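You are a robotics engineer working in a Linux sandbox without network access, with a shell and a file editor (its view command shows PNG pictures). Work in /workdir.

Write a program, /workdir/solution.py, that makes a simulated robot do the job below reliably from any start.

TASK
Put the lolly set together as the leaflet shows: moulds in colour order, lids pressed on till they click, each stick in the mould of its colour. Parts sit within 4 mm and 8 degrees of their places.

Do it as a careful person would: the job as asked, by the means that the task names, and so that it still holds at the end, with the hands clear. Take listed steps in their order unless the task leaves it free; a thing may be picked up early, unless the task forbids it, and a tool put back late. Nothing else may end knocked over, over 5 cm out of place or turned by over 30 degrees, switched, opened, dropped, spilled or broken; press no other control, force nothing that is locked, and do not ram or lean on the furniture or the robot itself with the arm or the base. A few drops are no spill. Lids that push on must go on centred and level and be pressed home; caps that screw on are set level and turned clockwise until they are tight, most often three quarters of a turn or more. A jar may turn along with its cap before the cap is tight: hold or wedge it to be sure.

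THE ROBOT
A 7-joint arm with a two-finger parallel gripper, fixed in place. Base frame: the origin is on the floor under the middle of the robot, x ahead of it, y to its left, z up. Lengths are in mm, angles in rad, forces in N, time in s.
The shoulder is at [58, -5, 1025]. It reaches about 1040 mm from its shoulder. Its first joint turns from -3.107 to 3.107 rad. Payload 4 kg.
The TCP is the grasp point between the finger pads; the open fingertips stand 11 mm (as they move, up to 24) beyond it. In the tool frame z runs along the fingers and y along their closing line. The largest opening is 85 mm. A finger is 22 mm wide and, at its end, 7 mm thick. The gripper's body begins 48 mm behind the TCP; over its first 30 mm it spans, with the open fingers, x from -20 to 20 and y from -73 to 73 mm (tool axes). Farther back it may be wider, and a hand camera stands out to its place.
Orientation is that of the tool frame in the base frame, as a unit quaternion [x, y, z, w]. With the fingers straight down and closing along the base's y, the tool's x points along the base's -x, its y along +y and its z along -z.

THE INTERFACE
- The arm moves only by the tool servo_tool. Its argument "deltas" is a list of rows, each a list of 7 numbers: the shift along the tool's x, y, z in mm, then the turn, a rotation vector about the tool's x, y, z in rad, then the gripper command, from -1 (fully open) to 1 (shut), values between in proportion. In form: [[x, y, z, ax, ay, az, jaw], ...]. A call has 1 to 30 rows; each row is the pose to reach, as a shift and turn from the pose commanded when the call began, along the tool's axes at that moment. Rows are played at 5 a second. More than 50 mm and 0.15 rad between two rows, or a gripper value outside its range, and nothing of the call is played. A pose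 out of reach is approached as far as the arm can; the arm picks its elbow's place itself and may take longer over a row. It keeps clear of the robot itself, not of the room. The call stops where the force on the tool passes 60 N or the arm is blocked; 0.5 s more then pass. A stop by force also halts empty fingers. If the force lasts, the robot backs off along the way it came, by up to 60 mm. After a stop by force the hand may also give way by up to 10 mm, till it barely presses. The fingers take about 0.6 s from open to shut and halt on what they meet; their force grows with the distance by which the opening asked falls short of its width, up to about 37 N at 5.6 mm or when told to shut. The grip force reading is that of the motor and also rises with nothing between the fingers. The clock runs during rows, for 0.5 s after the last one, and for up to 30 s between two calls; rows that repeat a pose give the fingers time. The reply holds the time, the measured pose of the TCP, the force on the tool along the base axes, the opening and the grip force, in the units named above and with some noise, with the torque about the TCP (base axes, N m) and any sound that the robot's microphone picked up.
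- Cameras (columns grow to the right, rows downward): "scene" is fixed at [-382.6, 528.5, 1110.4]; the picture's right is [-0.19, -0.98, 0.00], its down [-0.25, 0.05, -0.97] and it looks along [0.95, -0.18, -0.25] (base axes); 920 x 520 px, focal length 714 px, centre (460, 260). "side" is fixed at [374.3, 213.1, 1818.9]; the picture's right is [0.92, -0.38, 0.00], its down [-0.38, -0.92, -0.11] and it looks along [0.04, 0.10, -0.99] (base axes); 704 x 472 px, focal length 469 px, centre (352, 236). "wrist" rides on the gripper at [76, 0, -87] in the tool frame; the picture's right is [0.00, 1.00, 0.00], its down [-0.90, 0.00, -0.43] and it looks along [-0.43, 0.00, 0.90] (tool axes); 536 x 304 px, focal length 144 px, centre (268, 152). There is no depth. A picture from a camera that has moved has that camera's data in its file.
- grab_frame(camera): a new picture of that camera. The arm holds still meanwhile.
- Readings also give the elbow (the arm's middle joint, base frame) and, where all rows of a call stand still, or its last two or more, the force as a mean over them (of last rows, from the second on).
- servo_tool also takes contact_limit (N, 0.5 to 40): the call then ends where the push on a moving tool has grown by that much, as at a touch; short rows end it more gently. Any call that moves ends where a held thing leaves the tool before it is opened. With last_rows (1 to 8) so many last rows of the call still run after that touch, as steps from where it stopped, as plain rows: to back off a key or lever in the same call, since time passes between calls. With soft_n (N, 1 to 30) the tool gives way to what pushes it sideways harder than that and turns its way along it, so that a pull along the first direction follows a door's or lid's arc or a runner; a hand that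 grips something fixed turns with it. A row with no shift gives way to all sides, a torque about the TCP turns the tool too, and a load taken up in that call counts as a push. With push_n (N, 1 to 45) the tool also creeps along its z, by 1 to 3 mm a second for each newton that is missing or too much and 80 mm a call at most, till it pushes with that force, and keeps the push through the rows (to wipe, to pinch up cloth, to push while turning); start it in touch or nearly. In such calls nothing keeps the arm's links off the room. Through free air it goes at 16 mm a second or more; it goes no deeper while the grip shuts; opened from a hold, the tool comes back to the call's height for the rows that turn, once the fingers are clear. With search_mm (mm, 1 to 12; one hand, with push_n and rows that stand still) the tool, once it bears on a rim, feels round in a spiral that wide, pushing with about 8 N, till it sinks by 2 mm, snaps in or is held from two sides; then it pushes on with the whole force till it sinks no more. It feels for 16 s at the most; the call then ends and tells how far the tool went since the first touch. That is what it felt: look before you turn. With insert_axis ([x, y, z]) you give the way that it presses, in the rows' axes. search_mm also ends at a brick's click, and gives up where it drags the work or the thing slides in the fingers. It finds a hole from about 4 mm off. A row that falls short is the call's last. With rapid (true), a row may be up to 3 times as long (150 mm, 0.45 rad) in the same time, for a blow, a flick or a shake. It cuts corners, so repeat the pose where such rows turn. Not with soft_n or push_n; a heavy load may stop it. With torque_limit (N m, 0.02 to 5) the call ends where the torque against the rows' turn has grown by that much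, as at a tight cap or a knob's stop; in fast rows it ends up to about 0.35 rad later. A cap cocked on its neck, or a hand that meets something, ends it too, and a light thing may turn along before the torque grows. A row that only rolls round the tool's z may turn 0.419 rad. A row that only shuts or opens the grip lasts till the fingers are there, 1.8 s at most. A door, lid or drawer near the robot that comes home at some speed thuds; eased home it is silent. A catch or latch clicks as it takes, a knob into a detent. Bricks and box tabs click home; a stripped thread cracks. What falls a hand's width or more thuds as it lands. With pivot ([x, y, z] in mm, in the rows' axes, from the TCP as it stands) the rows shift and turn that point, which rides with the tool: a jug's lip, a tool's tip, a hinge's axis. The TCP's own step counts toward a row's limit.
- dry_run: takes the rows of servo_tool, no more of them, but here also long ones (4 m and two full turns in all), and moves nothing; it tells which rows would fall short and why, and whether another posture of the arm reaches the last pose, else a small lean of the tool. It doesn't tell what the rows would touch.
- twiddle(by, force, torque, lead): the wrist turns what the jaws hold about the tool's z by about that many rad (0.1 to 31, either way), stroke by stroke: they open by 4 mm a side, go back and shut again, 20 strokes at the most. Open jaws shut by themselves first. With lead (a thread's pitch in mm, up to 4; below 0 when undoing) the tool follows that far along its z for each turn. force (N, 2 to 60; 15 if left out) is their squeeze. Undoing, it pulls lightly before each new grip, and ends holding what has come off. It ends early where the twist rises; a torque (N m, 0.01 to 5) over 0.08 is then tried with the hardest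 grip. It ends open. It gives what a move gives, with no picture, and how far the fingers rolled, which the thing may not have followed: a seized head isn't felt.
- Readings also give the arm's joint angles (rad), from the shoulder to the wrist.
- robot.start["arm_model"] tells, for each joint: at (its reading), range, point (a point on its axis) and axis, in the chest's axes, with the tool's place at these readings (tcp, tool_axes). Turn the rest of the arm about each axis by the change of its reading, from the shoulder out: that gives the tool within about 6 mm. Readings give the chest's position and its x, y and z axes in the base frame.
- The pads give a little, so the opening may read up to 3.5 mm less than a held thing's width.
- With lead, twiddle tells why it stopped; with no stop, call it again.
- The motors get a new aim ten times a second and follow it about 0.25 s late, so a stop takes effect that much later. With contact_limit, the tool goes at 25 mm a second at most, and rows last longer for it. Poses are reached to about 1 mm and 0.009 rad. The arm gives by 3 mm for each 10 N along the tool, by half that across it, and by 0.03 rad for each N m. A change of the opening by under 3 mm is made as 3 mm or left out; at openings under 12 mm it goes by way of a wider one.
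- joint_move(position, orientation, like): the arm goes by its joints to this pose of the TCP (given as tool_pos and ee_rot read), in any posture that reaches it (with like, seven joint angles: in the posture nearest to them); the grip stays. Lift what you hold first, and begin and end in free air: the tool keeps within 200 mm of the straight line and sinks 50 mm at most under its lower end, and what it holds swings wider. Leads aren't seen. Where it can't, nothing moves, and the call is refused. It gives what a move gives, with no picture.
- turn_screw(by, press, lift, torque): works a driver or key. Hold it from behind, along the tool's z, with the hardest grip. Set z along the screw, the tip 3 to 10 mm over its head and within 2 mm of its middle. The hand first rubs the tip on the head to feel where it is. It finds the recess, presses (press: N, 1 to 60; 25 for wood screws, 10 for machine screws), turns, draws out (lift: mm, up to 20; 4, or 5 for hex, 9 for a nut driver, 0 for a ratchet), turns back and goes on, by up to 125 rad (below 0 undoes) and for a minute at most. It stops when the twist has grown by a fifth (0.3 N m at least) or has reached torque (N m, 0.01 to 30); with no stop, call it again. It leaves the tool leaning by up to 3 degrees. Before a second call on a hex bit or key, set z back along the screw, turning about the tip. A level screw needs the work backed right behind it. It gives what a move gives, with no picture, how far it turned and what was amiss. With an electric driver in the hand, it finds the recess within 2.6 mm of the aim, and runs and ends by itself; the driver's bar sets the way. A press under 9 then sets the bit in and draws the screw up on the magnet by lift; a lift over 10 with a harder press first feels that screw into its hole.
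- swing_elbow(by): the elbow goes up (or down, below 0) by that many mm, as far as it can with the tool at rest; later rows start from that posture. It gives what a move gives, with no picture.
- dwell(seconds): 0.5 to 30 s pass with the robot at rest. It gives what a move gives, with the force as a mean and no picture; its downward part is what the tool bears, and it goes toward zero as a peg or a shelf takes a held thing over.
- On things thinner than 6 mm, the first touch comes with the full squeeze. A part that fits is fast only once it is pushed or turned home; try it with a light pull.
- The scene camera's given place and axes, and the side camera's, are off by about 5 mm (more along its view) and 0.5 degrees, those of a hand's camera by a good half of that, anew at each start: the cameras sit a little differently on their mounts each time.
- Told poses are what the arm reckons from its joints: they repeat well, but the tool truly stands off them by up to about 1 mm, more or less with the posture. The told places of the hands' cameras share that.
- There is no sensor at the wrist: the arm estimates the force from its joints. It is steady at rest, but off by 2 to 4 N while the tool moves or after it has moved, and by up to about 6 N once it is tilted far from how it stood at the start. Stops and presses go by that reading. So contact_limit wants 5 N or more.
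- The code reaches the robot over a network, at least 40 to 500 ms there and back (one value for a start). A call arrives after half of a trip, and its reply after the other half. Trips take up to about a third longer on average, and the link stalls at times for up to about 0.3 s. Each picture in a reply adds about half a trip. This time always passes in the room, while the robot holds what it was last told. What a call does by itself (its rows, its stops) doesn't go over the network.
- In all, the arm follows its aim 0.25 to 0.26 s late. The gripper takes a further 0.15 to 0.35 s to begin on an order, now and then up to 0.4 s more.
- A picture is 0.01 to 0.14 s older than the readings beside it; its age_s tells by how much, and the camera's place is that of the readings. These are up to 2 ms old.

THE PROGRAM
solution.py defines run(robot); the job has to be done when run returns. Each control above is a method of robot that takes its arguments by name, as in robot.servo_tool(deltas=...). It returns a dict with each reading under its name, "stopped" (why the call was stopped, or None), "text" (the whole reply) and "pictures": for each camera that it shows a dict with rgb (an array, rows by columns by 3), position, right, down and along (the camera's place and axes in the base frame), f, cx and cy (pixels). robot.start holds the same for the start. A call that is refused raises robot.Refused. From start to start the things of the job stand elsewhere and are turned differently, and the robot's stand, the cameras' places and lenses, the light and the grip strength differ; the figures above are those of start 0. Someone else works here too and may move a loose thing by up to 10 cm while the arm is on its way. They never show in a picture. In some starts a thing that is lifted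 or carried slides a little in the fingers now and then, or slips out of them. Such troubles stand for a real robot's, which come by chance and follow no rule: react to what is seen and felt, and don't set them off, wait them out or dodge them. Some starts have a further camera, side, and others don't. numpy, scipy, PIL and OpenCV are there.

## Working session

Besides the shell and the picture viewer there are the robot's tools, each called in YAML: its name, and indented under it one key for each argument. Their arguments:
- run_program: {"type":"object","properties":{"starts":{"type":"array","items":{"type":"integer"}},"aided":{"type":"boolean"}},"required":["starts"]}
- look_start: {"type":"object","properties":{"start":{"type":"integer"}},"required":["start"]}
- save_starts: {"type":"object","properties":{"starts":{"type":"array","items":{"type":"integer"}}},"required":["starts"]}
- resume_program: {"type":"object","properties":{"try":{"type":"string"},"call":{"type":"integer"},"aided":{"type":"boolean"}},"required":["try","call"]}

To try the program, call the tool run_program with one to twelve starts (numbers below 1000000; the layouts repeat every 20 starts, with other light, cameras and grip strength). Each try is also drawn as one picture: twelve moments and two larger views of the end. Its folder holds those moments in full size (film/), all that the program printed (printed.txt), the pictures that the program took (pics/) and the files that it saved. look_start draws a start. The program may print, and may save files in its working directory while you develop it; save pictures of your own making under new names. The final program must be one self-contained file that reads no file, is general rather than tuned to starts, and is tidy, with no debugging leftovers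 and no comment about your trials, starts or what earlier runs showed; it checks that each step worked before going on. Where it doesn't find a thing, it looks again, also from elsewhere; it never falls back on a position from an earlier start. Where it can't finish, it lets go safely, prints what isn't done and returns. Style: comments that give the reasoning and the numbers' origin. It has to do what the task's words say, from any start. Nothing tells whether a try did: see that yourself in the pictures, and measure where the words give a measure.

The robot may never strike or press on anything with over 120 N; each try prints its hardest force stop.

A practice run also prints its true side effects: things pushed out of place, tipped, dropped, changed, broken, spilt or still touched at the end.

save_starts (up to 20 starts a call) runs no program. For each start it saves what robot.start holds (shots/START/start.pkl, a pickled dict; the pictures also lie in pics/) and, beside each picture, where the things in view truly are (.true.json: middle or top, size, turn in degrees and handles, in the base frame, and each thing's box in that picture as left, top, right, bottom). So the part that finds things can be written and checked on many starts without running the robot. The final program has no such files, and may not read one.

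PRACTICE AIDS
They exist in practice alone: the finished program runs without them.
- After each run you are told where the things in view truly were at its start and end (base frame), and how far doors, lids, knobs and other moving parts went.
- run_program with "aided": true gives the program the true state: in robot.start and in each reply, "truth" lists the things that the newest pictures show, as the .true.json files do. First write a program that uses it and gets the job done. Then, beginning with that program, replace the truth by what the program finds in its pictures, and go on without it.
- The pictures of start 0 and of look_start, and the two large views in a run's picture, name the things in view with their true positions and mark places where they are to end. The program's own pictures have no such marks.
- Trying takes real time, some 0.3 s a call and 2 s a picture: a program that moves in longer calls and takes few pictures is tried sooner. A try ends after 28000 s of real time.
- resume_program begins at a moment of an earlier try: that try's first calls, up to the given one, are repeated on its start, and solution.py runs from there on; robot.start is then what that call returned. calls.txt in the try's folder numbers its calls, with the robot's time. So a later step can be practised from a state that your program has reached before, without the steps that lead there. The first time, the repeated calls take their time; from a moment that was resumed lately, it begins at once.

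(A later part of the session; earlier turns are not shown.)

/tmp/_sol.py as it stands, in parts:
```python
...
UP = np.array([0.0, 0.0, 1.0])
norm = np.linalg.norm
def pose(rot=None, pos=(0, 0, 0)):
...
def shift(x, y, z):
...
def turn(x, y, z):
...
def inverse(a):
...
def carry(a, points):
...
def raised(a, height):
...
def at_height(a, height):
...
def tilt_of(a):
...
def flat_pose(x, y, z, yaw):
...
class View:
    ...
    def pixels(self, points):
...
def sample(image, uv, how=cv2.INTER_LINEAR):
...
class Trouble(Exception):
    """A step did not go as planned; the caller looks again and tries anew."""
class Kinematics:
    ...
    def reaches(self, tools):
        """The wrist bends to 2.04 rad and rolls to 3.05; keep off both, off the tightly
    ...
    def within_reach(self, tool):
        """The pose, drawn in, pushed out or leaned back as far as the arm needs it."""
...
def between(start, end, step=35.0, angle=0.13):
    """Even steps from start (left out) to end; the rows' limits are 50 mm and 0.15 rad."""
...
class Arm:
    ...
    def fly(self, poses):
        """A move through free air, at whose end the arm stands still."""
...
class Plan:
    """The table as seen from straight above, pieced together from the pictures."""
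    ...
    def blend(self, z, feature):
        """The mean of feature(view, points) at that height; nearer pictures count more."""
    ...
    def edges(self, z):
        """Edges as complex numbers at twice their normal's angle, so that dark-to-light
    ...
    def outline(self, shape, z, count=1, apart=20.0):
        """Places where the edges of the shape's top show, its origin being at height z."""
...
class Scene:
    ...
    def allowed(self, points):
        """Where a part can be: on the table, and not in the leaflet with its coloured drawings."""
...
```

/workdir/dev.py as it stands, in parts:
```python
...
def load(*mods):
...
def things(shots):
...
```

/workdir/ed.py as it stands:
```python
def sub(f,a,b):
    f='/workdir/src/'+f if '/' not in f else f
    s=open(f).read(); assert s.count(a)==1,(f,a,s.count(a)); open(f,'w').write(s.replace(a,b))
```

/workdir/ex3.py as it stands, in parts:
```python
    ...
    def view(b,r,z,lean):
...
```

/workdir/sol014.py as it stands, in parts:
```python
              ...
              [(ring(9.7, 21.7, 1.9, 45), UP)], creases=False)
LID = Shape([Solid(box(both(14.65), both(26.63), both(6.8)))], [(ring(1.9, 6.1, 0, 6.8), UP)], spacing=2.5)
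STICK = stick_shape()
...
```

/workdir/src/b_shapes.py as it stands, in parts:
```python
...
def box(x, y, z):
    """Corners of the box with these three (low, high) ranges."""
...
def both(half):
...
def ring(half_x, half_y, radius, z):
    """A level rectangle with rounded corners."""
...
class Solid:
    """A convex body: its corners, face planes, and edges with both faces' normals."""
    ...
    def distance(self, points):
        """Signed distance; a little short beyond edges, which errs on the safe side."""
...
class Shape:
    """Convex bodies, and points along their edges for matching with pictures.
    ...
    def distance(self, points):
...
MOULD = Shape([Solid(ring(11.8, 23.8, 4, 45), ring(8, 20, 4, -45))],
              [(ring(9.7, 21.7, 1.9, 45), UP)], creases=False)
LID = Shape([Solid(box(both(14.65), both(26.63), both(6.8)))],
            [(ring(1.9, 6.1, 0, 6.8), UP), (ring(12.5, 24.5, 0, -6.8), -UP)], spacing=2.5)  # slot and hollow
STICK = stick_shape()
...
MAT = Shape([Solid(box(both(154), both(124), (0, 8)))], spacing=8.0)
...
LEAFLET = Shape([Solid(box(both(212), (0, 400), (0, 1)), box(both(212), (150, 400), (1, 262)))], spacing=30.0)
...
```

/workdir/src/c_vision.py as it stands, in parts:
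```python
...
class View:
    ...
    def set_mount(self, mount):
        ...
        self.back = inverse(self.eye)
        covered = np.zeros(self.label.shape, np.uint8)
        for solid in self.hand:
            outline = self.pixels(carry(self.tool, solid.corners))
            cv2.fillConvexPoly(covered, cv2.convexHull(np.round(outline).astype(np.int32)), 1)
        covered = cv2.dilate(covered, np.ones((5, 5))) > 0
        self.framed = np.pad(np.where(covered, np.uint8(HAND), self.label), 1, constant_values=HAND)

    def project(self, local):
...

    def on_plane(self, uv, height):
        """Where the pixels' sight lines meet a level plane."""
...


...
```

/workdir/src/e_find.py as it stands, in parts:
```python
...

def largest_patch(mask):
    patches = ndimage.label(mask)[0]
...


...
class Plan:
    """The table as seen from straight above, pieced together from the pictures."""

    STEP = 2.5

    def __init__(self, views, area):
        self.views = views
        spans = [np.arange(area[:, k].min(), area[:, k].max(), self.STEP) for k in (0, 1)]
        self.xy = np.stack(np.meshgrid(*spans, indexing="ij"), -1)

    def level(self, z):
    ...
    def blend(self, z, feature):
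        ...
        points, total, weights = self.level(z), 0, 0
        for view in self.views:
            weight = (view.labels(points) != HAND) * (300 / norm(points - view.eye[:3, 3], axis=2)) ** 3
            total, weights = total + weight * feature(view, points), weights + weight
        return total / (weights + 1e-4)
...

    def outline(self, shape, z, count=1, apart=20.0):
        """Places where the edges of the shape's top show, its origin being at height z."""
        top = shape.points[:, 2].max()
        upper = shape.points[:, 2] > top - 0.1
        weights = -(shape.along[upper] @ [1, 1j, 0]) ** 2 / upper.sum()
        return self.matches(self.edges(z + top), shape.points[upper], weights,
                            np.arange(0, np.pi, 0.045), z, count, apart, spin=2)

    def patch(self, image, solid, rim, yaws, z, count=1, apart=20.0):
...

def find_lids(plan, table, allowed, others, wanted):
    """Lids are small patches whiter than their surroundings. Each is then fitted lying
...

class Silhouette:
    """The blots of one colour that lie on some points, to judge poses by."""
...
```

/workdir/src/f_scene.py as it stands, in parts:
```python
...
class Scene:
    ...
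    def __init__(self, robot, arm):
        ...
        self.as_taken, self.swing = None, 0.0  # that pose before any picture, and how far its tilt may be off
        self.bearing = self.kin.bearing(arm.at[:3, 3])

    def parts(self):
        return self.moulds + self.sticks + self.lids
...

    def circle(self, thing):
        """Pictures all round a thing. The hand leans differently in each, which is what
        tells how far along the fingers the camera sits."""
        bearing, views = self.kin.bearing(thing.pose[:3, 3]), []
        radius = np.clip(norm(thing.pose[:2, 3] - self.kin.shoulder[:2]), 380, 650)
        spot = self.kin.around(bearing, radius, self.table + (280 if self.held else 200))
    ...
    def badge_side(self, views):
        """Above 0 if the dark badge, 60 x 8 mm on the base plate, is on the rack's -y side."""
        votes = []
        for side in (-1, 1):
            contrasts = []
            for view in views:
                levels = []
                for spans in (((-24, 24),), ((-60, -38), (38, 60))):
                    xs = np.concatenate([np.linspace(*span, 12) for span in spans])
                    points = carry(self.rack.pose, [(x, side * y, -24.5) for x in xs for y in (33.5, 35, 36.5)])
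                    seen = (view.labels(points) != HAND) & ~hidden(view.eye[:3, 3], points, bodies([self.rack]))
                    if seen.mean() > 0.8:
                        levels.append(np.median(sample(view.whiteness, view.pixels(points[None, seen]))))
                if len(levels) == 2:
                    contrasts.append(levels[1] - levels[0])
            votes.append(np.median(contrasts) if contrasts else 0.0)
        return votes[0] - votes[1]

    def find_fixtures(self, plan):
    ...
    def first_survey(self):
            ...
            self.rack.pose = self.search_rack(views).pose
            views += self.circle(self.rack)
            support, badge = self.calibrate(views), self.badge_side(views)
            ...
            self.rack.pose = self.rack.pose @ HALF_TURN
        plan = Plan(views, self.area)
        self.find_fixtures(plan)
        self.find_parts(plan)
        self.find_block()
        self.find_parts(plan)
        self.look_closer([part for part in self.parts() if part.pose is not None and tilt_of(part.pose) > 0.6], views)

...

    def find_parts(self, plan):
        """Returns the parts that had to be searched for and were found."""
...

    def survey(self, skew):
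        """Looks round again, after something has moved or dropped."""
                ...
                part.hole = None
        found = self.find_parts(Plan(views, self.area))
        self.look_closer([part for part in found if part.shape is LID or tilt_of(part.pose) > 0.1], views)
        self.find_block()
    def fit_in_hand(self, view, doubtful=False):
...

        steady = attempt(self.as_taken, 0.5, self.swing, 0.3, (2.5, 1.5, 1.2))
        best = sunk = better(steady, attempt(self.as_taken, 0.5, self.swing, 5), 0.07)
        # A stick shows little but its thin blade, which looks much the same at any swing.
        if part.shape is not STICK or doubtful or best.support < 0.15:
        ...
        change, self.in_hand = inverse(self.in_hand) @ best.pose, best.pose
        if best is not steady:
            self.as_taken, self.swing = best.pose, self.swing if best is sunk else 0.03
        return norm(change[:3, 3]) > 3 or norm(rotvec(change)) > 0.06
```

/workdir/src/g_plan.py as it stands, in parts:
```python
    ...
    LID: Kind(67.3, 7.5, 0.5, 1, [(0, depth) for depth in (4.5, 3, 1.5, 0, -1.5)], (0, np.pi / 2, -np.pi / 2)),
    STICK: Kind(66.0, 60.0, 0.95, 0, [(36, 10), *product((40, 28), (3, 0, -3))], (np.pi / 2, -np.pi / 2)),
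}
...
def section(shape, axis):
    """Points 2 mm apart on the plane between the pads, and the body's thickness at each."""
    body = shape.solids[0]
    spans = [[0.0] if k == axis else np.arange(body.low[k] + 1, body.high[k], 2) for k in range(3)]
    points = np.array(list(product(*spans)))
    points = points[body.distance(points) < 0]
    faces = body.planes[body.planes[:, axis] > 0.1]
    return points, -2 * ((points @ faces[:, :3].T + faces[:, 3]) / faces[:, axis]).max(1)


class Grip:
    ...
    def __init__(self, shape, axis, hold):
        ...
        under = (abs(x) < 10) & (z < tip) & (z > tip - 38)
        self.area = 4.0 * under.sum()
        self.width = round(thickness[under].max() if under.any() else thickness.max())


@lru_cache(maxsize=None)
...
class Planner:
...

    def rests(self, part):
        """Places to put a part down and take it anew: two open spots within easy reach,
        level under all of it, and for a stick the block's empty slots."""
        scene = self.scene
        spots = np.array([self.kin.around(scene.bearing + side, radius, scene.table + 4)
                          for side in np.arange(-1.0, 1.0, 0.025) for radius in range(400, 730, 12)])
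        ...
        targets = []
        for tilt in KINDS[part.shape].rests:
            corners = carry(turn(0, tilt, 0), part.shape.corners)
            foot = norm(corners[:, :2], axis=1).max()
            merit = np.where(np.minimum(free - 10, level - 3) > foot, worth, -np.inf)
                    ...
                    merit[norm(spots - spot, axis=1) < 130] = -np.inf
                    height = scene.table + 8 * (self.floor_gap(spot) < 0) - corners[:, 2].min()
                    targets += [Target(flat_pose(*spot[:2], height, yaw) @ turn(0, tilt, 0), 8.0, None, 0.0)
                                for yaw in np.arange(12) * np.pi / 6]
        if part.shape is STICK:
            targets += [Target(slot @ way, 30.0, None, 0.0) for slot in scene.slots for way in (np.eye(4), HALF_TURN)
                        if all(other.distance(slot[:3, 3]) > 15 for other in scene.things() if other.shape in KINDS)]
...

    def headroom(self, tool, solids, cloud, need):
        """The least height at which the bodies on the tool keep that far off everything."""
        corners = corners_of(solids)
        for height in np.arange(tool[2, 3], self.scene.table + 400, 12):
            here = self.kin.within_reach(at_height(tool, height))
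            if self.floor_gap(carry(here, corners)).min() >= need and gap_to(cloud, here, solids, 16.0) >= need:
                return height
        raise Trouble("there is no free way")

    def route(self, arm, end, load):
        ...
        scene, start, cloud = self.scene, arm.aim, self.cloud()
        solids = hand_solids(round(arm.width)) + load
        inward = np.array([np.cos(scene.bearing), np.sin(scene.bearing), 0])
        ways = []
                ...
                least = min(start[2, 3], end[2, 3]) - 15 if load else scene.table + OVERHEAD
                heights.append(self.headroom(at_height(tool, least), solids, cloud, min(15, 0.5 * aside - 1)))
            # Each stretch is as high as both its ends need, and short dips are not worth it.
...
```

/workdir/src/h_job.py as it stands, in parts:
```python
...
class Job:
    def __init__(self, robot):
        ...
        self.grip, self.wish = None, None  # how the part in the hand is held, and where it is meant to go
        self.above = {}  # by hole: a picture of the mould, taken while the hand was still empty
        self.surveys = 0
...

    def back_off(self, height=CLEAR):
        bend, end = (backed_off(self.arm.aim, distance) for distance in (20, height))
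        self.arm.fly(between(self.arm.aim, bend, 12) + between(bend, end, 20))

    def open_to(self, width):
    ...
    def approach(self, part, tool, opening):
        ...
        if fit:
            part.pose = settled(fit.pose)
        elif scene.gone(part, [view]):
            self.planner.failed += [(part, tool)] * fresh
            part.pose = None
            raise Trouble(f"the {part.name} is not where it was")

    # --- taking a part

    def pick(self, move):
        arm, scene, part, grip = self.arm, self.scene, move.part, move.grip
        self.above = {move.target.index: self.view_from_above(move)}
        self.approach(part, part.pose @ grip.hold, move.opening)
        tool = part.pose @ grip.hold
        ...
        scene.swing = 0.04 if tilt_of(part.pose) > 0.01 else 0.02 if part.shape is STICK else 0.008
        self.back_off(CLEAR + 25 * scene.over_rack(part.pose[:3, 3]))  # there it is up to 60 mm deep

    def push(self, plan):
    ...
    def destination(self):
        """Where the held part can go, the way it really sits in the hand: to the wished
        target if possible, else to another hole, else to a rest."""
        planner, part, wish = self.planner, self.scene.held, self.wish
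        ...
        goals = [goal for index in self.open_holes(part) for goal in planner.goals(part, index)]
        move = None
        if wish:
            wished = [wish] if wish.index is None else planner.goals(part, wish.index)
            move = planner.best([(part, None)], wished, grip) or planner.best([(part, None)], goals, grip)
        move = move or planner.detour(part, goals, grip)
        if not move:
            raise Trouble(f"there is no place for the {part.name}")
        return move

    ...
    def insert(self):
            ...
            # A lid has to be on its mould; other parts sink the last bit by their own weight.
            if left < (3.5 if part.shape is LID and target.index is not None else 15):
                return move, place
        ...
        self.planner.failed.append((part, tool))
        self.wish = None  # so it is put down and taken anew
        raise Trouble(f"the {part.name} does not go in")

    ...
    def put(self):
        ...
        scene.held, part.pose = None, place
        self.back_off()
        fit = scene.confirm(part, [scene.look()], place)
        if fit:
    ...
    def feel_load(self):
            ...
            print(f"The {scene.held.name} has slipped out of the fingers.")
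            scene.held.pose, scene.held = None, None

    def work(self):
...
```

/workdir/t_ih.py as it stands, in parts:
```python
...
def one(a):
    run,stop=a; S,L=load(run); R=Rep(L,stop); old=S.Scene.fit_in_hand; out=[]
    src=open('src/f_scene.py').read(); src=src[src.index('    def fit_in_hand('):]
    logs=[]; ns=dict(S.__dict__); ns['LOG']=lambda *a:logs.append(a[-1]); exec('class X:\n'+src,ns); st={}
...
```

```bash
cd /workdir && python - <<'E'
from ed import sub
sub('b_shapes.py','''LID = Shape([Solid(box(both(14.65), both(26.63), both(6.8)))],
            [(ring(1.9, 6.1, 0, 6.8), UP), (ring(12.5, 24.5, 0, -6.8), -UP)], spacing=2.5)  # slot and hollow''',
'''LID = Shape([Solid(box(both(14.65), both(26.63), both(6.8)))], [(ring(1.9, 6.1, 0, 6.8), UP)], spacing=2.5)''')
E
cat > t_ud.py <<'E'
import dev,numpy as np,sys,glob,time,cv2
from t_dump import rebuild
S=dev.load(); ims=[]
for name,P in (('018_start30_255',(606,179)),('018_start30_265',(606,179)),('018_start30_477',(606,179)),('018_start30_582',(626,159))):
    J,views,d,L=rebuild(S,name); sc=J.scene; plan=S.Plan(views,sc.area); others=sc.things()
    for z in (6.8,14.8):
        t=time.time(); c=plan.outline(S.LID,sc.table+z,40,24.); t=time.time()-t
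        c=[(s,p) for s,p in c if sc.allowed(p[:3,3]) and not any(o.distance(p[:3,3]+5*S.UP)<8 for o in others if o.shape is not S.MAT)]
        print(name,z,round(t,1),' '.join(f"{s:.2f}{'*' if S.norm(p[:2,3]-P)<12 else ''}" for s,p in c[:12]))
    white=plan.blend(sc.table+19, lambda view, points: S.sample(view.whiteness, view.pixels(points)))
    ims.append(np.hstack([np.clip((white-4)*150,0,255),np.clip(abs(plan.edges(sc.table+21))*300,0,255)]).astype(np.uint8))
cv2.imwrite('v/a.jpg',np.vstack(ims[:2]))
E
python t_ud.py
```

```text
018_start30_255 6.8 1.7 0.39* 0.37 0.34 0.32 0.32 0.32 0.32 0.31 0.31 0.31 0.31 0.30
018_start30_255 14.8 1.7 0.48 0.42* 0.39 0.37 0.34 0.34 0.32 0.31 0.31 0.31 0.31 0.30
018_start30_265 6.8 2.0 0.36* 0.30
018_start30_265 14.8 1.8 0.39* 0.34 0.30
018_start30_477 6.8 3.0 0.37 0.37 0.36* 0.35 0.35 0.35 0.34 0.32 0.32 0.32 0.31 0.31
018_start30_477 14.8 1.7 0.43* 0.40 0.37 0.37 0.36 0.35 0.35 0.35 0.35 0.32 0.31 0.31
018_start30_582 6.8 2.3 0.47* 0.36 0.33 0.33 0.32 0.31
018_start30_582 14.8 1.8 0.52* 0.36 0.33 0.32 0.32 0.32 0.32
```

View /workdir/v/a.jpg

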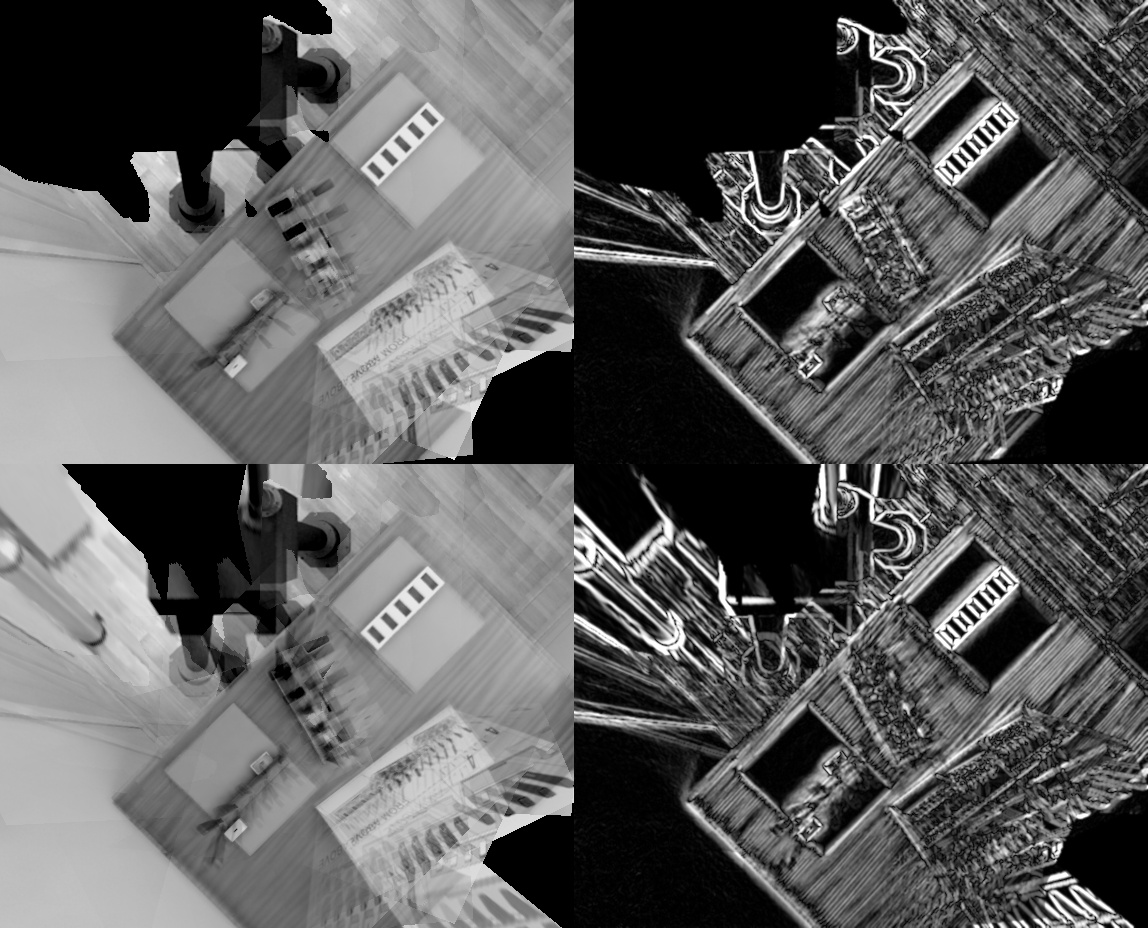

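```bash
cd /workdir && cp -r src src_018 && python - <<'E'
from ed import sub
# --- vision helpers
sub('c_vision.py','''        covered = np.zeros(self.label.shape, np.uint8)
        for solid in self.hand:
            outline = self.pixels(carry(self.tool, solid.corners))
            cv2.fillConvexPoly(covered, cv2.convexHull(np.round(outline).astype(np.int32)), 1)
        covered = cv2.dilate(covered, np.ones((5, 5))) > 0
        self.framed = np.pad(np.where(covered, np.uint8(HAND), self.label), 1, constant_values=HAND)
''','''        covered = cv2.dilate(self.cover(carry(self.tool, solid.corners) for solid in self.hand), np.ones((5, 5)))
        self.framed = np.pad(np.where(covered, np.uint8(HAND), self.label), 1, constant_values=HAND)

    def cover(self, corner_sets):
        """A mask of the pixels that these convex bodies take up."""
        mask = np.zeros(self.label.shape, np.uint8)
        for corners in corner_sets:
            cv2.fillConvexPoly(mask, cv2.convexHull(np.round(self.pixels(corners)).astype(np.int32)), 1)
        return mask
''')
sub('c_vision.py','''    def on_plane(self, uv, height):''','''    def shade(self, points, others, share):
        """The middling whiteness at the points, or nan if less than that share is in sight."""
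        seen = (self.labels(points) != HAND) & ~hidden(self.eye[:3, 3], points, others)
        return np.median(sample(self.whiteness, self.pixels(points[None, seen]))) if seen.mean() > share else np.nan

    def on_plane(self, uv, height):''')
sub('f_scene.py','''            contrasts = []
            for view in views:
                levels = []
                for spans in (((-24, 24),), ((-60, -38), (38, 60))):
                    xs = np.concatenate([np.linspace(*span, 12) for span in spans])
                    points = carry(self.rack.pose, [(x, side * y, -24.5) for x in xs for y in (33.5, 35, 36.5)])
                    seen = (view.labels(points) != HAND) & ~hidden(view.eye[:3, 3], points, bodies([self.rack]))
                    if seen.mean() > 0.8:
                        levels.append(np.median(sample(view.whiteness, view.pixels(points[None, seen]))))
                if len(levels) == 2:
                    contrasts.append(levels[1] - levels[0])
            votes.append(np.median(contrasts) if contrasts else 0.0)
        return votes[0] - votes[1]
''','''            on, beside = (carry(self.rack.pose, box(xs, side * np.array([33.5, 35, 36.5]), [-24.5]))
                          for xs in (np.linspace(-24, 24, 12), np.r_[-60:-37:2, 38:61:2]))
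            votes.append(middling([view.shade(beside, rack, 0.8) - view.shade(on, rack, 0.8) for view in views]))
        return votes[0] - votes[1]
''')
sub('f_scene.py','''        votes = []
        for side in (-1, 1):
            on,''','''        votes, rack = [], bodies([self.rack])
        for side in (-1, 1):
            on,''')
# --- plan with screens
sub('e_find.py','''def largest_patch(mask):''','''def middling(values):
    """The median of those that are known, else 0."""
    known = [value for value in values if np.isfinite(value)]
    return np.median(known) if known else 0.0


def largest_patch(mask):''')
sub('e_find.py','''    """The table as seen from straight above, pieced together from the pictures."""

    STEP = 2.5

    def __init__(self, views, area):
        self.views = views
''','''    """The table as seen from straight above, pieced together from the pictures.
    Where one of the `screens` stands in a picture's way, that picture does not count."""

    STEP = 2.5

    def __init__(self, views, area, screens=()):
        self.views = views
        self.screens = [carry(thing.pose, solid.corners) for thing in screens for solid in thing.shape.solids]
''')
sub('e_find.py','''        for view in self.views:
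            weight = (view.labels(points) != HAND) * (300 / norm(points - view.eye[:3, 3], axis=2)) ** 3
''','''        screens = [np.maximum(corners, [-np.inf, -np.inf, z]) for corners in self.screens if corners[:, 2].max() > z + 5]
        for view in self.views:
            seen = (view.labels(points) != HAND) & (sample(view.cover(screens), view.pixels(points)) == 0)
            weight = seen * (300 / norm(points - view.eye[:3, 3], axis=2)) ** 3
''')
sub('e_find.py','''    def outline(self, shape, z, count=1, apart=20.0):
        """Places where the edges of the shape's top show, its origin being at height z."""
        top = shape.points[:, 2].max()
        upper = shape.points[:, 2] > top - 0.1
        weights = -(shape.along[upper] @ [1, 1j, 0]) ** 2 / upper.sum()
        return self.matches(self.edges(z + top), shape.points[upper], weights,
                            np.arange(0, np.pi, 0.045), z, count, apart, spin=2)
''','''    def outline(self, shape, z, count=1, apart=20.0, within=1.0):
        """Places where the edges of the shape's top show, its origin being at height z."""
        top = shape.points[:, 2].max()
        upper = shape.points[:, 2] > top - 0.1
        weights = -(shape.along[upper] @ [1, 1j, 0]) ** 2 / upper.sum()
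        return self.matches(self.edges(z + top) * within, shape.points[upper], weights,
                            np.arange(0, np.pi, 0.045 if shape.radius > 50 else 0.1), z, count, apart, spin=2)
''')
s=open('src/e_find.py').read()
a=s.index('def find_lids('); b=s.index('class Silhouette')
s=s[:a]+'''def lid_spots(plan, height, allowed):
    """Places where a lid may lie with its middle at about that height. Right way up it is
    whiter than its surroundings; upside down it is grey, and only its outline tells."""
    white = plan.blend(height + 7, lambda view, points: sample(view.whiteness, view.pixels(points)))
    within = allowed(plan.level(height + 7)) & (white > 1)
    if not within.any():
        return []
    white = np.where(within, white - np.median(white[within]), 0)
    patches = plan.patch(white, LID.solids[0], 7, np.arange(0, np.pi, 0.13), height, 16, 24.0)
    outlines = sorted((match for up in (-4, 4) for match in plan.outline(LID, height + up, 6, 24.0, within)),
                      key=first, reverse=True)
    return [place for score, place in patches if score > 0.1], [place for score, place in outlines if score > 0.25]


def right_side_up(place, views, others):
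    """A lid's outline is the same both ways up. On its hollow side the rim is
    brighter than the shaded inside; on its closed side it is the other way round."""
    votes = []
    for view, side in product(nearest_views(views, place), (1, -1)):
        sight = carry(inverse(place), view.eye[:3, 3])
        if side * sight[2] > 0.35 * norm(sight):
            rim, inside = (ring(14.65 - inset, 26.63 - inset, 0, side * 6.8) for inset in (1, 4.5))
            rim, inside = (view.shade(carry(place, np.linspace(a, np.roll(a, 1, 0), 12).reshape(-1, 3)), others, 0.3)
                           for a in (rim, inside))
            votes.append(side * (rim - inside - 0.01))
    LOG('side', place[:3, 3], np.array(votes) * 100)
    return place @ turn(0, np.pi, 0) if middling(votes) > 0 else place


def fit_lid(views, place, others):
    """Tries it flat and askew on a mat's edge; failing that, leaning and on edge."""
    askew = [place @ turn(0.3 * np.cos(a), 0.3 * np.sin(a), 0) for a in np.arange(6) * np.pi / 3]
    fit = best_fit(LID, GREY, views, [raised(place, 4), raised(place, -4)] + askew, others)
    if fit.support < 0.55:
        steep = [raised(place, up) @ turn(*way, 0) for up in (0, 8)
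                 for way in ((0, 1.57), (0, 0.8), (0, -0.8), (0.7, 0), (-0.7, 0))]
        fit = max(fit, best_fit(LID, GREY, views, steep, others), key=lambda f: f.support)
    turned = right_side_up(fit.pose, views, others)
    if turned is not fit.pose:
        fit = best_fit(LID, GREY, views, [turned], others)
    fit.merit = fit.support * fit.seen / (fit.seen + 40)  # a few edges are easily met by chance
    return fit


'''+s[b:]
open('src/e_find.py','w').write(s)
sub('e_find.py','''    if not within.any():
        return []
    white = np.where(within, white - np.median(white[within]), 0)''','''    white = np.where(within, white - middling(white[within][::7]), 0)''')
sub('e_find.py','''    return [place for score, place in patches if score > 0.1], [place for score, place in outlines if score > 0.25]''',
'''    patches = [place for score, place in patches if score > 0.1]
    return patches[:6] + [place for score, place in outlines[:8] if score > 0.25] + patches[6:]''')
# --- scene
s=open('src/f_scene.py').read()
a=s.index('    def find_parts(self, plan):'); b=s.index('    def survey(self, skew):')
s=s[:a]+'''    def find_lids(self, views, lids, hints):
        """Searches the table first. A lid that has slipped may also lie on the block, on
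        the rack's plate or on the moulds. The heights are those of its middle there."""
        others, found = self.things(), []
        plan = Plan(views, self.area, [thing for thing in others if thing.shape is not LEAFLET])
        levels = [(11, self.allowed)]
        if self.seated(MOULD, 0):
            levels += [(73, self.over_rack), (109, self.over_rack), (49, self.allowed)]
        tried = list(self.ghosts)
        for height, allowed in levels:
            for place in hints + lid_spots(plan, self.table + height, allowed):
                middle = place[:3, 3]
                if (sum(fit.merit > 0.45 for fit in found) > len(lids)
                        or any(norm(middle - spot) < 12 for spot in tried)
                        or any(thing.distance(middle + 7 * UP) < 4 for thing in others if thing.shape is not MAT)):
                    continue
                fit = fit_lid(views, place, bodies(others))
                tried += [middle] + [fit.pose[:3, 3]] * (fit.merit > 0.45)
                LOG('lid?', middle, '->', fit.pose[:3, 3], round(np.degrees(tilt_of(fit.pose))), round(fit.merit, 2), fit)
                if fit.merit > 0.28 and not intrudes(LID, fit.pose, others):
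                    found.append(fit)
            if sum(fit.merit > 0.45 for fit in found) >= len(lids):
                break
        for lid in lids:
            best = max(found, key=lambda fit: fit.merit, default=None)
            lid.pose = best and settled(best.pose)
            found = [fit for fit in found if norm((fit.pose - best.pose)[:3, 3]) > 18]

    def find_parts(self, views, hints=()):
        """Returns the parts that had to be searched for and were found."""
        loose = [part for part in self.parts() if part.hole is None and part is not self.held]
        for part in loose:
            guesses = [part.pose] if part.pose is not None else []
            if part.shape is STICK:  # it may stand in a slot of the block or of a lid
                slots = self.slots + [self.seat(STICK, lid.hole) for lid in self.lids if lid.hole is not None]
                guesses = [slot for slot in slots if not guesses or norm((slot - guesses[0])[:3, 3]) < 25] + guesses
            fits = [fit for fit in (self.confirm(part, views, guess) for guess in guesses) if fit]
            part.pose = settled(fits[0].pose) if fits else None
        lost = [part for part in loose if part.pose is None]
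        lids, coloured = ([part for part in lost if (part.shape is LID) == which] for which in (True, False))
        space = ColourSpace(Plan(views, self.area), self.table, self.allowed) if coloured else None
        for part in coloured:
            fit = space.find(part, self.things())
            part.pose = settled(fit.pose) if fit and fit.support > 0.22 else None
        if lids:
            self.find_lids(views, lids, list(hints))
        return [part for part in lost if part.pose is not None]

    def look_closer(self, parts, views):
        """From afar, a part that lies or leans is easily taken the wrong way round."""
        hints = [part.pose for part in parts[:3] if part.shape is LID]
        for part in parts[:3]:
            views = views + self.circle(part.pose[:3, 3])
            part.pose = None
        if parts:
            self.find_parts(views, hints)

'''+s[b:]
open('src/f_scene.py','w').write(s)
sub('f_scene.py','''        found = self.find_parts(Plan(views, self.area))
        self.look_closer(''','''        found = self.find_parts(views)
        if self.slipped is not None and self.slipped.pose is None:  # something tall may hide it
            views += self.circle(self.slip_spot)
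            found += self.find_parts(views)
        self.look_closer(''')
sub('f_scene.py','''        plan = Plan(views, self.area)
        self.find_fixtures(plan)
        self.find_parts(plan)
        self.find_block()
        self.find_parts(plan)
''','''        self.find_fixtures(Plan(views, self.area))
        self.find_parts(views)
        self.find_block()
        self.find_parts(views)
''')
sub('f_scene.py','self.circle(self.rack)','self.circle(self.rack.pose[:3, 3])')
sub('f_scene.py','''    def circle(self, thing):
        """Pictures all round a thing. The hand leans differently in each, which is what
        tells how far along the fingers the camera sits."""
        bearing, views = self.kin.bearing(thing.pose[:3, 3]), []
        radius = np.clip(norm(thing.pose[:2, 3] - self.kin.shoulder[:2]), 380, 650)''','''    def circle(self, point):
        """Pictures all round a point. The hand leans differently in each, which is what
        tells how far along the fingers the camera sits."""
        bearing, views = self.kin.bearing(point), []
        radius = np.clip(norm(point[:2] - self.kin.shoulder[:2]), 380, 650)''')
sub('f_scene.py','''        self.bearing = self.kin.bearing(arm.at[:3, 3])

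    def parts''','''        self.slipped, self.slip_spot = None, None  # the last part that fell, and where the hand was then
        self.ghosts = []  # where a lid seemed to be, but a close look showed none
        self.bearing = self.kin.bearing(arm.at[:3, 3])

    def parts''')
sub('f_scene.py','''        steady = attempt(self.as_taken, 0.5, self.swing, 0.3, (2.5, 1.5, 1.2))
        best = sunk = better(steady, attempt(self.as_taken, 0.5, self.swing, 5), 0.07)
''','''        best = steady = better(*(attempt(start, 0.5, self.swing, 0.3, (2.5, 1.5, 1.2))
                                 for start in (self.as_taken, self.in_hand)), 0.04)
        for depth in (0, 10, 20):
            if not depth or best.support < 0.45:
                best = better(best, attempt(shift(*down * depth) @ steady.pose, 0.5, self.swing, 5), 0.07)
''')
sub('f_scene.py','''        if best is not steady:
            self.as_taken, self.swing = best.pose, self.swing if best is sunk else 0.03
''','')
# --- planner
sub('g_plan.py','''[(36, 10), *product((40, 28), (3, 0, -3))], (np.pi / 2, -np.pi / 2)),''','''[(36, 10), *product((40, 28), (3, 0, -3)), *product((16, -12, -32), [3])],
                (np.pi / 2, -np.pi / 2)),''')
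sub('g_plan.py','''    """Points 2 mm apart on the plane between the pads, and the body's thickness at each."""
    body = shape.solids[0]
    spans = [[0.0] if k == axis else np.arange(body.low[k] + 1, body.high[k], 2) for k in range(3)]
    points = np.array(list(product(*spans)))
    points = points[body.distance(points) < 0]
    faces = body.planes[body.planes[:, axis] > 0.1]
    return points, -2 * ((points @ faces[:, :3].T + faces[:, 3]) / faces[:, axis]).max(1)
''','''    """Points about 2 mm apart on the plane between the pads, and the thickness at each.
    What is under 6 mm thick is left out: the opening would not tell it from an empty hand."""
    rows = []
    for body in shape.solids:
        spans = [np.linspace(low, high, 2 * int((high - low) / 2 + 0.7) + 1)[1::2] for low, high in zip(body.low, body.high)]
        spans[axis] = [0.0]
        points, faces = box(*spans), body.planes[body.planes[:, axis] > 0.1]
        thickness = -2 * ((points @ faces[:, :3].T + faces[:, 3]) / faces[:, axis]).max(1)
        rows.append(np.c_[points, thickness][(body.distance(points) < 0) & (thickness > 6)])
    return np.vstack(rows)[:, :3], np.vstack(rows)[:, 3]
''')
sub('g_plan.py','''        self.area = 4.0 * under.sum()
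        self.width = round(thickness[under].max() if under.any() else thickness.max())
''','''        self.width = round(thickness[under].max() if under.any() else thickness.max())
        self.area = 4.0 * (under & (thickness > self.width - 5)).sum()
''')
sub('g_plan.py','''    def rests(self, part):
        """Places to put a part down and take it anew: two open spots within easy reach,
        level under all of it, and for a stick the block's empty slots."""
        scene = self.scene
''','''    def open_spots(self, part, ways):
        """Targets on the table for each (turn, lift, worth): at two open spots within easy
        reach, which are level under all of the part."""
        scene = self.scene
''')
sub('g_plan.py','''        for tilt in KINDS[part.shape].rests:
            corners = carry(turn(0, tilt, 0), part.shape.corners)
''','''        for way, lift, value in ways:
            corners = carry(way, part.shape.corners)
''')
sub('g_plan.py','''                    height = scene.table + 8 * (self.floor_gap(spot) < 0) - corners[:, 2].min()
                    targets += [Target(flat_pose(*spot[:2], height, yaw) @ turn(0, tilt, 0), 8.0, None, 0.0)
                                for yaw in np.arange(12) * np.pi / 6]
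        if part.shape is STICK:
''','''                    height = scene.table + 8 * (self.floor_gap(spot) < 0) - corners[:, 2].min() + lift
                    targets += [Target(flat_pose(*spot[:2], height, yaw) @ way, 8.0, None, value)
                                for yaw in np.arange(12) * np.pi / 6]
        return targets

    def tips(self, part, grip):
        """For a held part that can't be brought into any of its rests: it is let go as
        flat and as low as the hand can get it, and tips over the last bit by itself."""
        ways = [turn(*np.eye(3)[grip.axis] * angle) for angle in np.arange(24) * np.pi / 12]
        return self.open_spots(part, [(way, lift, (carry(way, part.shape.corners)[:, 2].min() - 2 * lift) / 8)
                                      for way, lift in product(ways, (0, 10))])

    def rests(self, part):
        """Places to put a part down and take it anew; for a stick also the block's empty slots."""
        scene = self.scene
        targets = self.open_spots(part, [(turn(0, tilt, 0), 0, 0) for tilt in KINDS[part.shape].rests])
        if part.shape is STICK:
''')
sub('g_plan.py','''    def headroom(self, tool, solids, cloud, need):
        """The least height at which the bodies on the tool keep that far off everything."""
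        corners = corners_of(solids)
        for height in np.arange(tool[2, 3], self.scene.table + 400, 12):
            here = self.kin.within_reach(at_height(tool, height))
            if self.floor_gap(carry(here, corners)).min() >= need and gap_to(cloud, here, solids, 16.0) >= need:
                return height
''','''    def way_out(self, part, tool, solids):
        """The corners of a gripped part's way up. One that does not stand in a hole may have
        to be drawn aside first, as from under the rack's top plate, or along its own length."""
        height = CLEAR + 25 * self.scene.over_rack(part.pose[:3, 3])  # there it is up to 60 mm deep
        ways = [[backed_off(tool, 20), backed_off(tool, height)]]
        if part.shape is LID or tilt_of(part.pose) > 0.1:
            draws = [(length * np.cos(toward), length * np.sin(toward), 4)
                     for length, toward in product((10, 22, 40), np.arange(12) * np.pi / 6)]
            ways += [[raised(tool, 4), shift(*draw) @ tool, shift(*draw[:2], height) @ tool] for draw in draws]
            ways += [[shift(*part.pose[:3, 2] * height) @ tool]] * (tilt_of(part.pose) < 0.6)
        cloud = self.cloud(part)

        def cost(way):
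            steps = [step for a, b in zip([tool] + way, way) for step in between(a, b, 5)]
            if not all(self.kin.reaches(corner) for corner in way) and way is not ways[0]:
                return np.inf
            return sum((4 - gap_to(cloud, step, solids, 4.0)) ** 2 for step in steps) + len(steps) + 8 * (way is not ways[0])

        return ways[0] if cost(ways[0]) < 25 else min(ways, key=cost)

    def headroom(self, tool, hand, load, cloud, need):
        """The least height at which hand and load keep that far off everything. Under the
        load it is twice as much, since that may slide down in the fingers."""
        corners = corners_of(hand + load)
        for height in np.arange(tool[2, 3], self.scene.table + 400, 6 if load else 12):
            here = self.kin.within_reach(at_height(tool, height))
            if (self.floor_gap(carry(here, corners)).min() >= need and gap_to(cloud, here, hand + load, 16.0) >= need
                    and (not load or gap_to(cloud, raised(here, -need), load, 16.0) >= need)):
                return height
''')
sub('g_plan.py','''        solids = hand_solids(round(arm.width)) + load
        inward''','''        hand = hand_solids(round(arm.width))
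        inward''')
sub('g_plan.py','self.headroom(at_height(tool, least), solids, cloud,','self.headroom(at_height(tool, least), hand, load, cloud,')
# --- job
sub('h_job.py','''    def back_off(self, height=CLEAR):
        bend, end = (backed_off(self.arm.aim, distance) for distance in (20, height))
        self.arm.fly(between(self.arm.aim, bend, 12) + between(bend, end, 20))
''','''    def ease_along(self, corners):
        """Slowly at first, where the fingers are still among other things."""
        legs = zip([self.arm.aim] + corners, corners)
        self.arm.fly([step for a, b in legs for step in between(a, b, 20 if b is corners[-1] else 12)])
''')
sub('h_job.py','''        self.back_off(CLEAR + 25 * scene.over_rack(part.pose[:3, 3]))  # there it is up to 60 mm deep
''','''        self.refusals = 0
        self.ease_along(self.planner.way_out(part, arm.aim, hand_solids(grip.width) + scene.load()))
        scene.fit_in_hand(scene.look())
''')
sub('h_job.py','''        self.back_off()
''','''        self.ease_along([backed_off(arm.aim, distance) for distance in (20, CLEAR)])
''')
sub('h_job.py','''        self.above = {}  # by hole''','''        self.refusals = 0  # how many places would not take it
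        self.above = {}  # by hole''')
sub('h_job.py','''        move = None
        if wish:
            wished = [wish] if wish.index is None else planner.goals(part, wish.index)
            move = planner.best([(part, None)], wished, grip) or planner.best([(part, None)], goals, grip)
        move = move or planner.detour(part, goals, grip)
''','''        move = None
        if wish:
            wished = [wish] if wish.index is None else planner.goals(part, wish.index)
            move = planner.best([(part, None)], wished, grip) or planner.best([(part, None)], goals, grip)
        if not move and self.refusals < 2:
            move = planner.detour(part, goals, grip)
        move = move or planner.best([(part, None)], planner.tips(part, grip), grip)
''')
sub('h_job.py','''        target if possible, else to another hole, else to a rest."""''','''        target if possible, else to another hole, else to a rest, else just on to the table."""''')
sub('h_job.py','''            if left < (3.5 if part.shape is LID and target.index is not None else 15):''','''            if left < (3.5 if part.shape is LID and target.index is not None else max(15, target.entry / 2)):''')
sub('h_job.py','''        self.wish = None  # so it is put down and taken anew
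''','''        self.wish, self.refusals = None, self.refusals + 1  # so it is put down and taken anew
''')
sub('h_job.py','''            scene.held.pose, scene.held = None, None
''','''            scene.slipped, scene.slip_spot, scene.ghosts = scene.held, arm.at[:3, 3], []
            scene.held.pose, scene.held = None, None
''')
sub('h_job.py','''        if fit:
            part.pose = settled(fit.pose)
        elif scene.gone(part, [view]):
            self.planner.failed += [(part, tool)] * fresh
            part.pose = None
''','''        if fit:
            part.pose = settled(fit.pose)
            turned = right_side_up(part.pose, [view], bodies(scene.things(part))) if part.shape is LID else part.pose
            if turned is not part.pose:
                self.planner.failed.append((part, tool))
                part.pose = turned
                raise Trouble("the lid lies the other way up")
        elif scene.gone(part, [view]):
            self.planner.failed += [(part, tool)] * fresh
            scene.ghosts += [part.pose[:3, 3]] * (part.shape is LID)
            part.pose = None
''')
E
cat > t_fl.py <<'E'
import dev,numpy as np,sys,glob,time
from t_dump import rebuild
S=dev.load()
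def one(name):
    J,views,d,L=rebuild(S,name); sc=J.scene; out=[name]
    def LOG(*a):
        if a[0] in V: out.append('   '+' '.join(('sup %.2f seen %.0f'%(x.support,x.seen) if isinstance(x,S.Fit) else str(x.round()) if isinstance(x,np.ndarray) else str(x)) for x in a))
    S.LOG=LOG; t=time.process_time(); lost=sc.find_parts(views)
    out[0]+=f' {time.process_time()-t:.0f}s '+' '.join(f'{p.name} {p.pose[:3,3].round()} t{np.degrees(S.tilt_of(p.pose)):.0f}' for p in lost)+' missing '+str([p.name for p in sc.parts() if p.pose is None])
    return '\n'.join(out)
V=('lid?','side') if '-v' in sys.argv else ()
if __name__=='__main__':
    from multiprocessing import Pool
    for o in Pool(2).imap(one,[f[6:-4] for a in sys.argv[1:] if a!='-v' for f in sorted(glob.glob(f'dumps/{a}*'))]): print(o,flush=True)
E
python t_fl.py 018_start30_2 -v | cut -c1-150; python t_fl.py 018_start30_3 018_start30_4 018_start30_57 018_start30_58
```

```text
multiprocessing.pool.RemoteTraceback: 
"""
Traceback (most recent call last):
  File "/workdir/t_fl.py", line 8, in one
    S.LOG=LOG; t=time.process_time(); lost=sc.find_parts(views)
                                           ~~~~~~~~~~~~~^^^^^^^
  File "/tmp/_sol.py", line 1259, in find_parts
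    self.find_lids(views, lids, list(hints))
    ~~~~~~~~~~~~~~^^^^^^^^^^^^^^^^^^^^^^^^^^
  File "/tmp/_sol.py", line 1231, in find_lids
    tried += [middle] + [fit.pose[:3, 3]] * (fit.merit > 0.45)
                        ~~~~~~~~~~~~~~~~~~^~~~~~~~~~~~~~~~~~~~
TypeError: can't multiply sequence by non-int of type 'numpy.bool'
"""

The above exception was the direct cause of the following exception:

Traceback (most recent call last):
  File "/workdir/t_fl.py", line 14, in <module>
    for o in Pool(2).imap(one,[f[6:-4] for a in sys.argv[1:] if a!='-v' for f in sorted(glob.glob(f'dumps/{a}*'))]): print(o,flush=True)
             ~~~~~~~~~~~~^^^^^^^^^^^^^^^^^^^^^^^^^^^^^^^^^^^^^^^^^^^^^^^^^^^^^^^^^^^^^^^^^^^^^^^^^^^^^^^^^^^^^^^^^^
TypeError: can't multiply sequence by non-int of type 'numpy.bool'
multiprocessing.pool.RemoteTraceback: 
"""
Traceback (most recent call last):
  File "/workdir/t_fl.py", line 8, in one
    S.LOG=LOG; t=time.process_time(); lost=sc.find_parts(views)
                                           ~~~~~~~~~~~~~^^^^^^^
  File "/tmp/_sol.py", line 1259, in find_parts
    self.find_lids(views, lids, list(hints))
    ~~~~~~~~~~~~~~^^^^^^^^^^^^^^^^^^^^^^^^^^
  File "/tmp/_sol.py", line 1231, in find_lids
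    tried += [middle] + [fit.pose[:3, 3]] * (fit.merit > 0.45)
                        ~~~~~~~~~~~~~~~~~~^~~~~~~~~~~~~~~~~~~~
TypeError: can't multiply sequence by non-int of type 'numpy.bool'
"""

The above exception was the direct cause of the following exception:

Traceback (most recent call last):
  File "/workdir/t_fl.py", line 14, in <module>
    for o in Pool(2).imap(one,[f[6:-4] for a in sys.argv[1:] if a!='-v' for f in sorted(glob.glob(f'dumps/{a}*'))]): print(o,flush=True)
             ~~~~~~~~~~~~^^^^^^^^^^^^^^^^^^^^^^^^^^^^^^^^^^^^^^^^^^^^^^^^^^^^^^^^^^^^^^^^^^^^^^^^^^^^^^^^^^^^^^^^^^
TypeError: can't multiply sequence by non-int of type 'numpy.bool'
```

```bash
cd /workdir && python - <<'E'
from ed import sub
sub('f_scene.py','''                tried += [middle] + [fit.pose[:3, 3]] * (fit.merit > 0.45)
''','''                tried += [middle, fit.pose[:3, 3]] if fit.merit > 0.45 else [middle]
''')
sub('g_plan.py','''            ways += [[shift(*part.pose[:3, 2] * height) @ tool]] * (tilt_of(part.pose) < 0.6)
''','''            if tilt_of(part.pose) < 0.6:
                ways.append([shift(*part.pose[:3, 2] * height) @ tool])
''')
sub('h_job.py','''            self.planner.failed += [(part, tool)] * fresh
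            scene.ghosts += [part.pose[:3, 3]] * (part.shape is LID)
''','''            if fresh:  # it has not been moved since, so it never was there
                self.planner.failed.append((part, tool))
                scene.ghosts.append(part.pose[:3, 3])
''')
E
python t_fl.py 018_start30_2 -v 2>&1| cut -c1-150 | tail -70; python t_fl.py 018_start30_3 018_start30_4 018_start30_57 018_start30_58 2>&1 | tail
```

```text
   lid? [465. 306. 853.] -> [468. 307. 850.] 40 0.29 sup 0.34 seen 239
   side [391. 285. 847.] [3.]
   lid? [392. 284. 849.] -> [390. 285. 847.] 131 0.12 sup 0.15 seen 184
   side [555. 365. 848.] [-8. -2.]
   lid? [555. 366. 849.] -> [555. 365. 848.] 42 0.15 sup 0.18 seen 185
   side [364. 229. 847.] [3.]
   lid? [367. 226. 849.] -> [361. 228. 847.] 81 0.19 sup 0.29 seen 78
   side [432. 315. 855.] [-15.  -3.  -3. -34.]
   lid? [435. 319. 849.] -> [432. 315. 855.] 2 0.19 sup 0.21 seen 285
   side [583. 332. 862.] [-9. -1.]
   lid? [585. 336. 849.] -> [583. 332. 862.] 46 0.28 sup 0.36 seen 151
   side [345. 245. 845.] [3.]
   lid? [350. 244. 849.] -> [344. 245. 845.] 171 0.23 sup 0.33 seen 87
   side [531. 301. 841.] [-5. -5.  3. -8.]
   lid? [535. 301. 849.] -> [531. 301. 841.] 3 0.24 sup 0.27 seen 293
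   side [386. 213. 846.] [1.]
   lid? [387. 211. 849.] -> [385. 213. 846.] 90 0.21 sup 0.28 seen 122
   side [358. 179. 793.] [-1.]
   lid? [360. 176. 789.] -> [358. 179. 793.] 44 0.2 sup 0.28 seen 101
   side [500. 323. 788.] [nan nan nan]
   lid? [500. 321. 789.] -> [500. 323. 788.] 43 0.12 sup 0.47 seen 15
   side [521. 340. 791.] [nan nan nan nan]
   lid? [527. 336. 789.] -> [521. 340. 791.] 14 0.17 sup 0.51 seen 19
   side [201. 264. 790.] [-1.]
   lid? [202. 269. 789.] -> [201. 264. 790.] 43 0.21 sup 0.32 seen 77
   side [204. 277. 782.] [-1.]
   lid? [212. 279. 785.] -> [204. 277. 782.] 37 0.32 sup 0.51 seen 70
   side [769. 117. 765.] [-32. -30. -40. -20.]
   lid? [760. 124. 785.] -> [769. 117. 765.] 5 0.35 sup 0.42 seen 186
   side [144. 595. 780.] [-20. -14.   1. -12.]
   lid? [145. 594. 785.] -> [144. 595. 780.] 23 0.3 sup 0.35 seen 227
   side [274. 238. 798.] [13. -4.]
   lid? [272. 239. 793.] -> [274. 238. 799.] 171 0.17 sup 0.27 seen 73
   side [694. 137. 801.] [15.  9.]
   lid? [695. 139. 785.] -> [693. 138. 802.] 86 0.15 sup 0.19 seen 162
   side [242. 266. 802.] [-3.]
   lid? [237. 261. 793.] -> [242. 266. 802.] 38 0.21 sup 0.36 seen 59
   side [438. 287. 790.] [nan nan nan nan]
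   lid? [440. 286. 789.] -> [438. 287. 790.] 19 0.3 sup 0.79 seen 25
   side [376. 169. 794.] [-2. -6. -4.]
   lid? [382. 166. 789.] -> [376. 169. 794.] 12 0.14 sup 0.18 seen 132
   side [ 70. 347. 794.] [-11. -13.]
   lid? [ 70. 344. 789.] -> [ 70. 347. 794.] 46 0.14 sup 0.21 seen 76
   side [236. 196. 803.] [-1. -5.]
   lid? [220. 191. 789.] -> [236. 196. 803.] 43 0.13 sup 0.19 seen 92
   side [492. 371. 784.] [nan nan]
   lid? [487. 371. 789.] -> [492. 371. 784.] 98 0.16 sup 0.24 seen 88
   side [ 54. 360. 784.] []
   lid? [ 52. 361. 789.] -> [ 54. 360. 784.] 59 0.19 sup 0.30 seen 66
018_start30_291 8s lid [606. 178. 756.] t177 missing []
   side [395. 252. 762.] [nan]
   lid? [400. 251. 751.] -> [395. 252. 762.] 40 0.32 sup 0.78 seen 28
   side [606. 178. 756.] [ 4.  6. 22.  9.]
   lid? [607. 179. 755.] -> [606. 178. 756.] 177 0.46 sup 0.58 seen 156
   side [115. 342. 747.] [-0.]
   lid? [117. 344. 747.] -> [115. 342. 747.] 18 0.21 sup 0.47 seen 33
   side [530. 324. 755.] [ nan  nan -29.]
   lid? [537. 324. 751.] -> [530. 324. 755.] 42 0.15 sup 0.31 seen 35
   side [407. 265. 760.] [nan]
   lid? [415. 271. 751.] -> [407. 265. 760.] 89 0.14 sup 0.32 seen 30
   side [448. 274. 755.] [nan nan]
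   lid? [452. 271. 751.] -> [448. 274. 755.] 44 0.15 sup 0.47 seen 20
   side [494. 296. 762.] [nan nan nan nan]
   lid? [497. 296. 751.] -> [494. 296. 762.] 51 0.16 sup 0.34 seen 37
   side [615. 869. 755.] [nan]
   lid? [615. 869. 751.] -> [615. 869. 755.] 0 0.0 sup 0.00 seen 0
   side [444. 292. 764.] [nan nan nan]
   lid? [442. 294. 751.] -> [444. 292. 764.] 45 0.11 sup 0.43 seen 15
   side [483. 319. 747.] [nan nan nan nan]
   lid? [487. 319. 751.] -> [483. 319. 747.] 18 0.07 sup 0.22 seen 20
018_start30_377 7s lid [606. 178. 757.] t174 missing []
018_start30_387 39s lid [225. 510. 789.] t31 missing []
018_start30_408 6s lid [606. 178. 756.] t178 missing []
018_start30_417 43s lid [193. 278. 757.] t37 missing []
018_start30_442 7s lid [607. 177. 755.] t176 missing []
018_start30_452 42s lid [155. 585. 793.] t99 missing []
018_start30_477 34s lid [403. 261. 838.] t174 missing []
018_start30_487 8s lid [606. 177. 756.] t178 missing []
018_start30_572 33s lid [155. 584. 793.] t99 missing []
018_start30_582 5s lid [626. 158. 756.] t176 missing []
```

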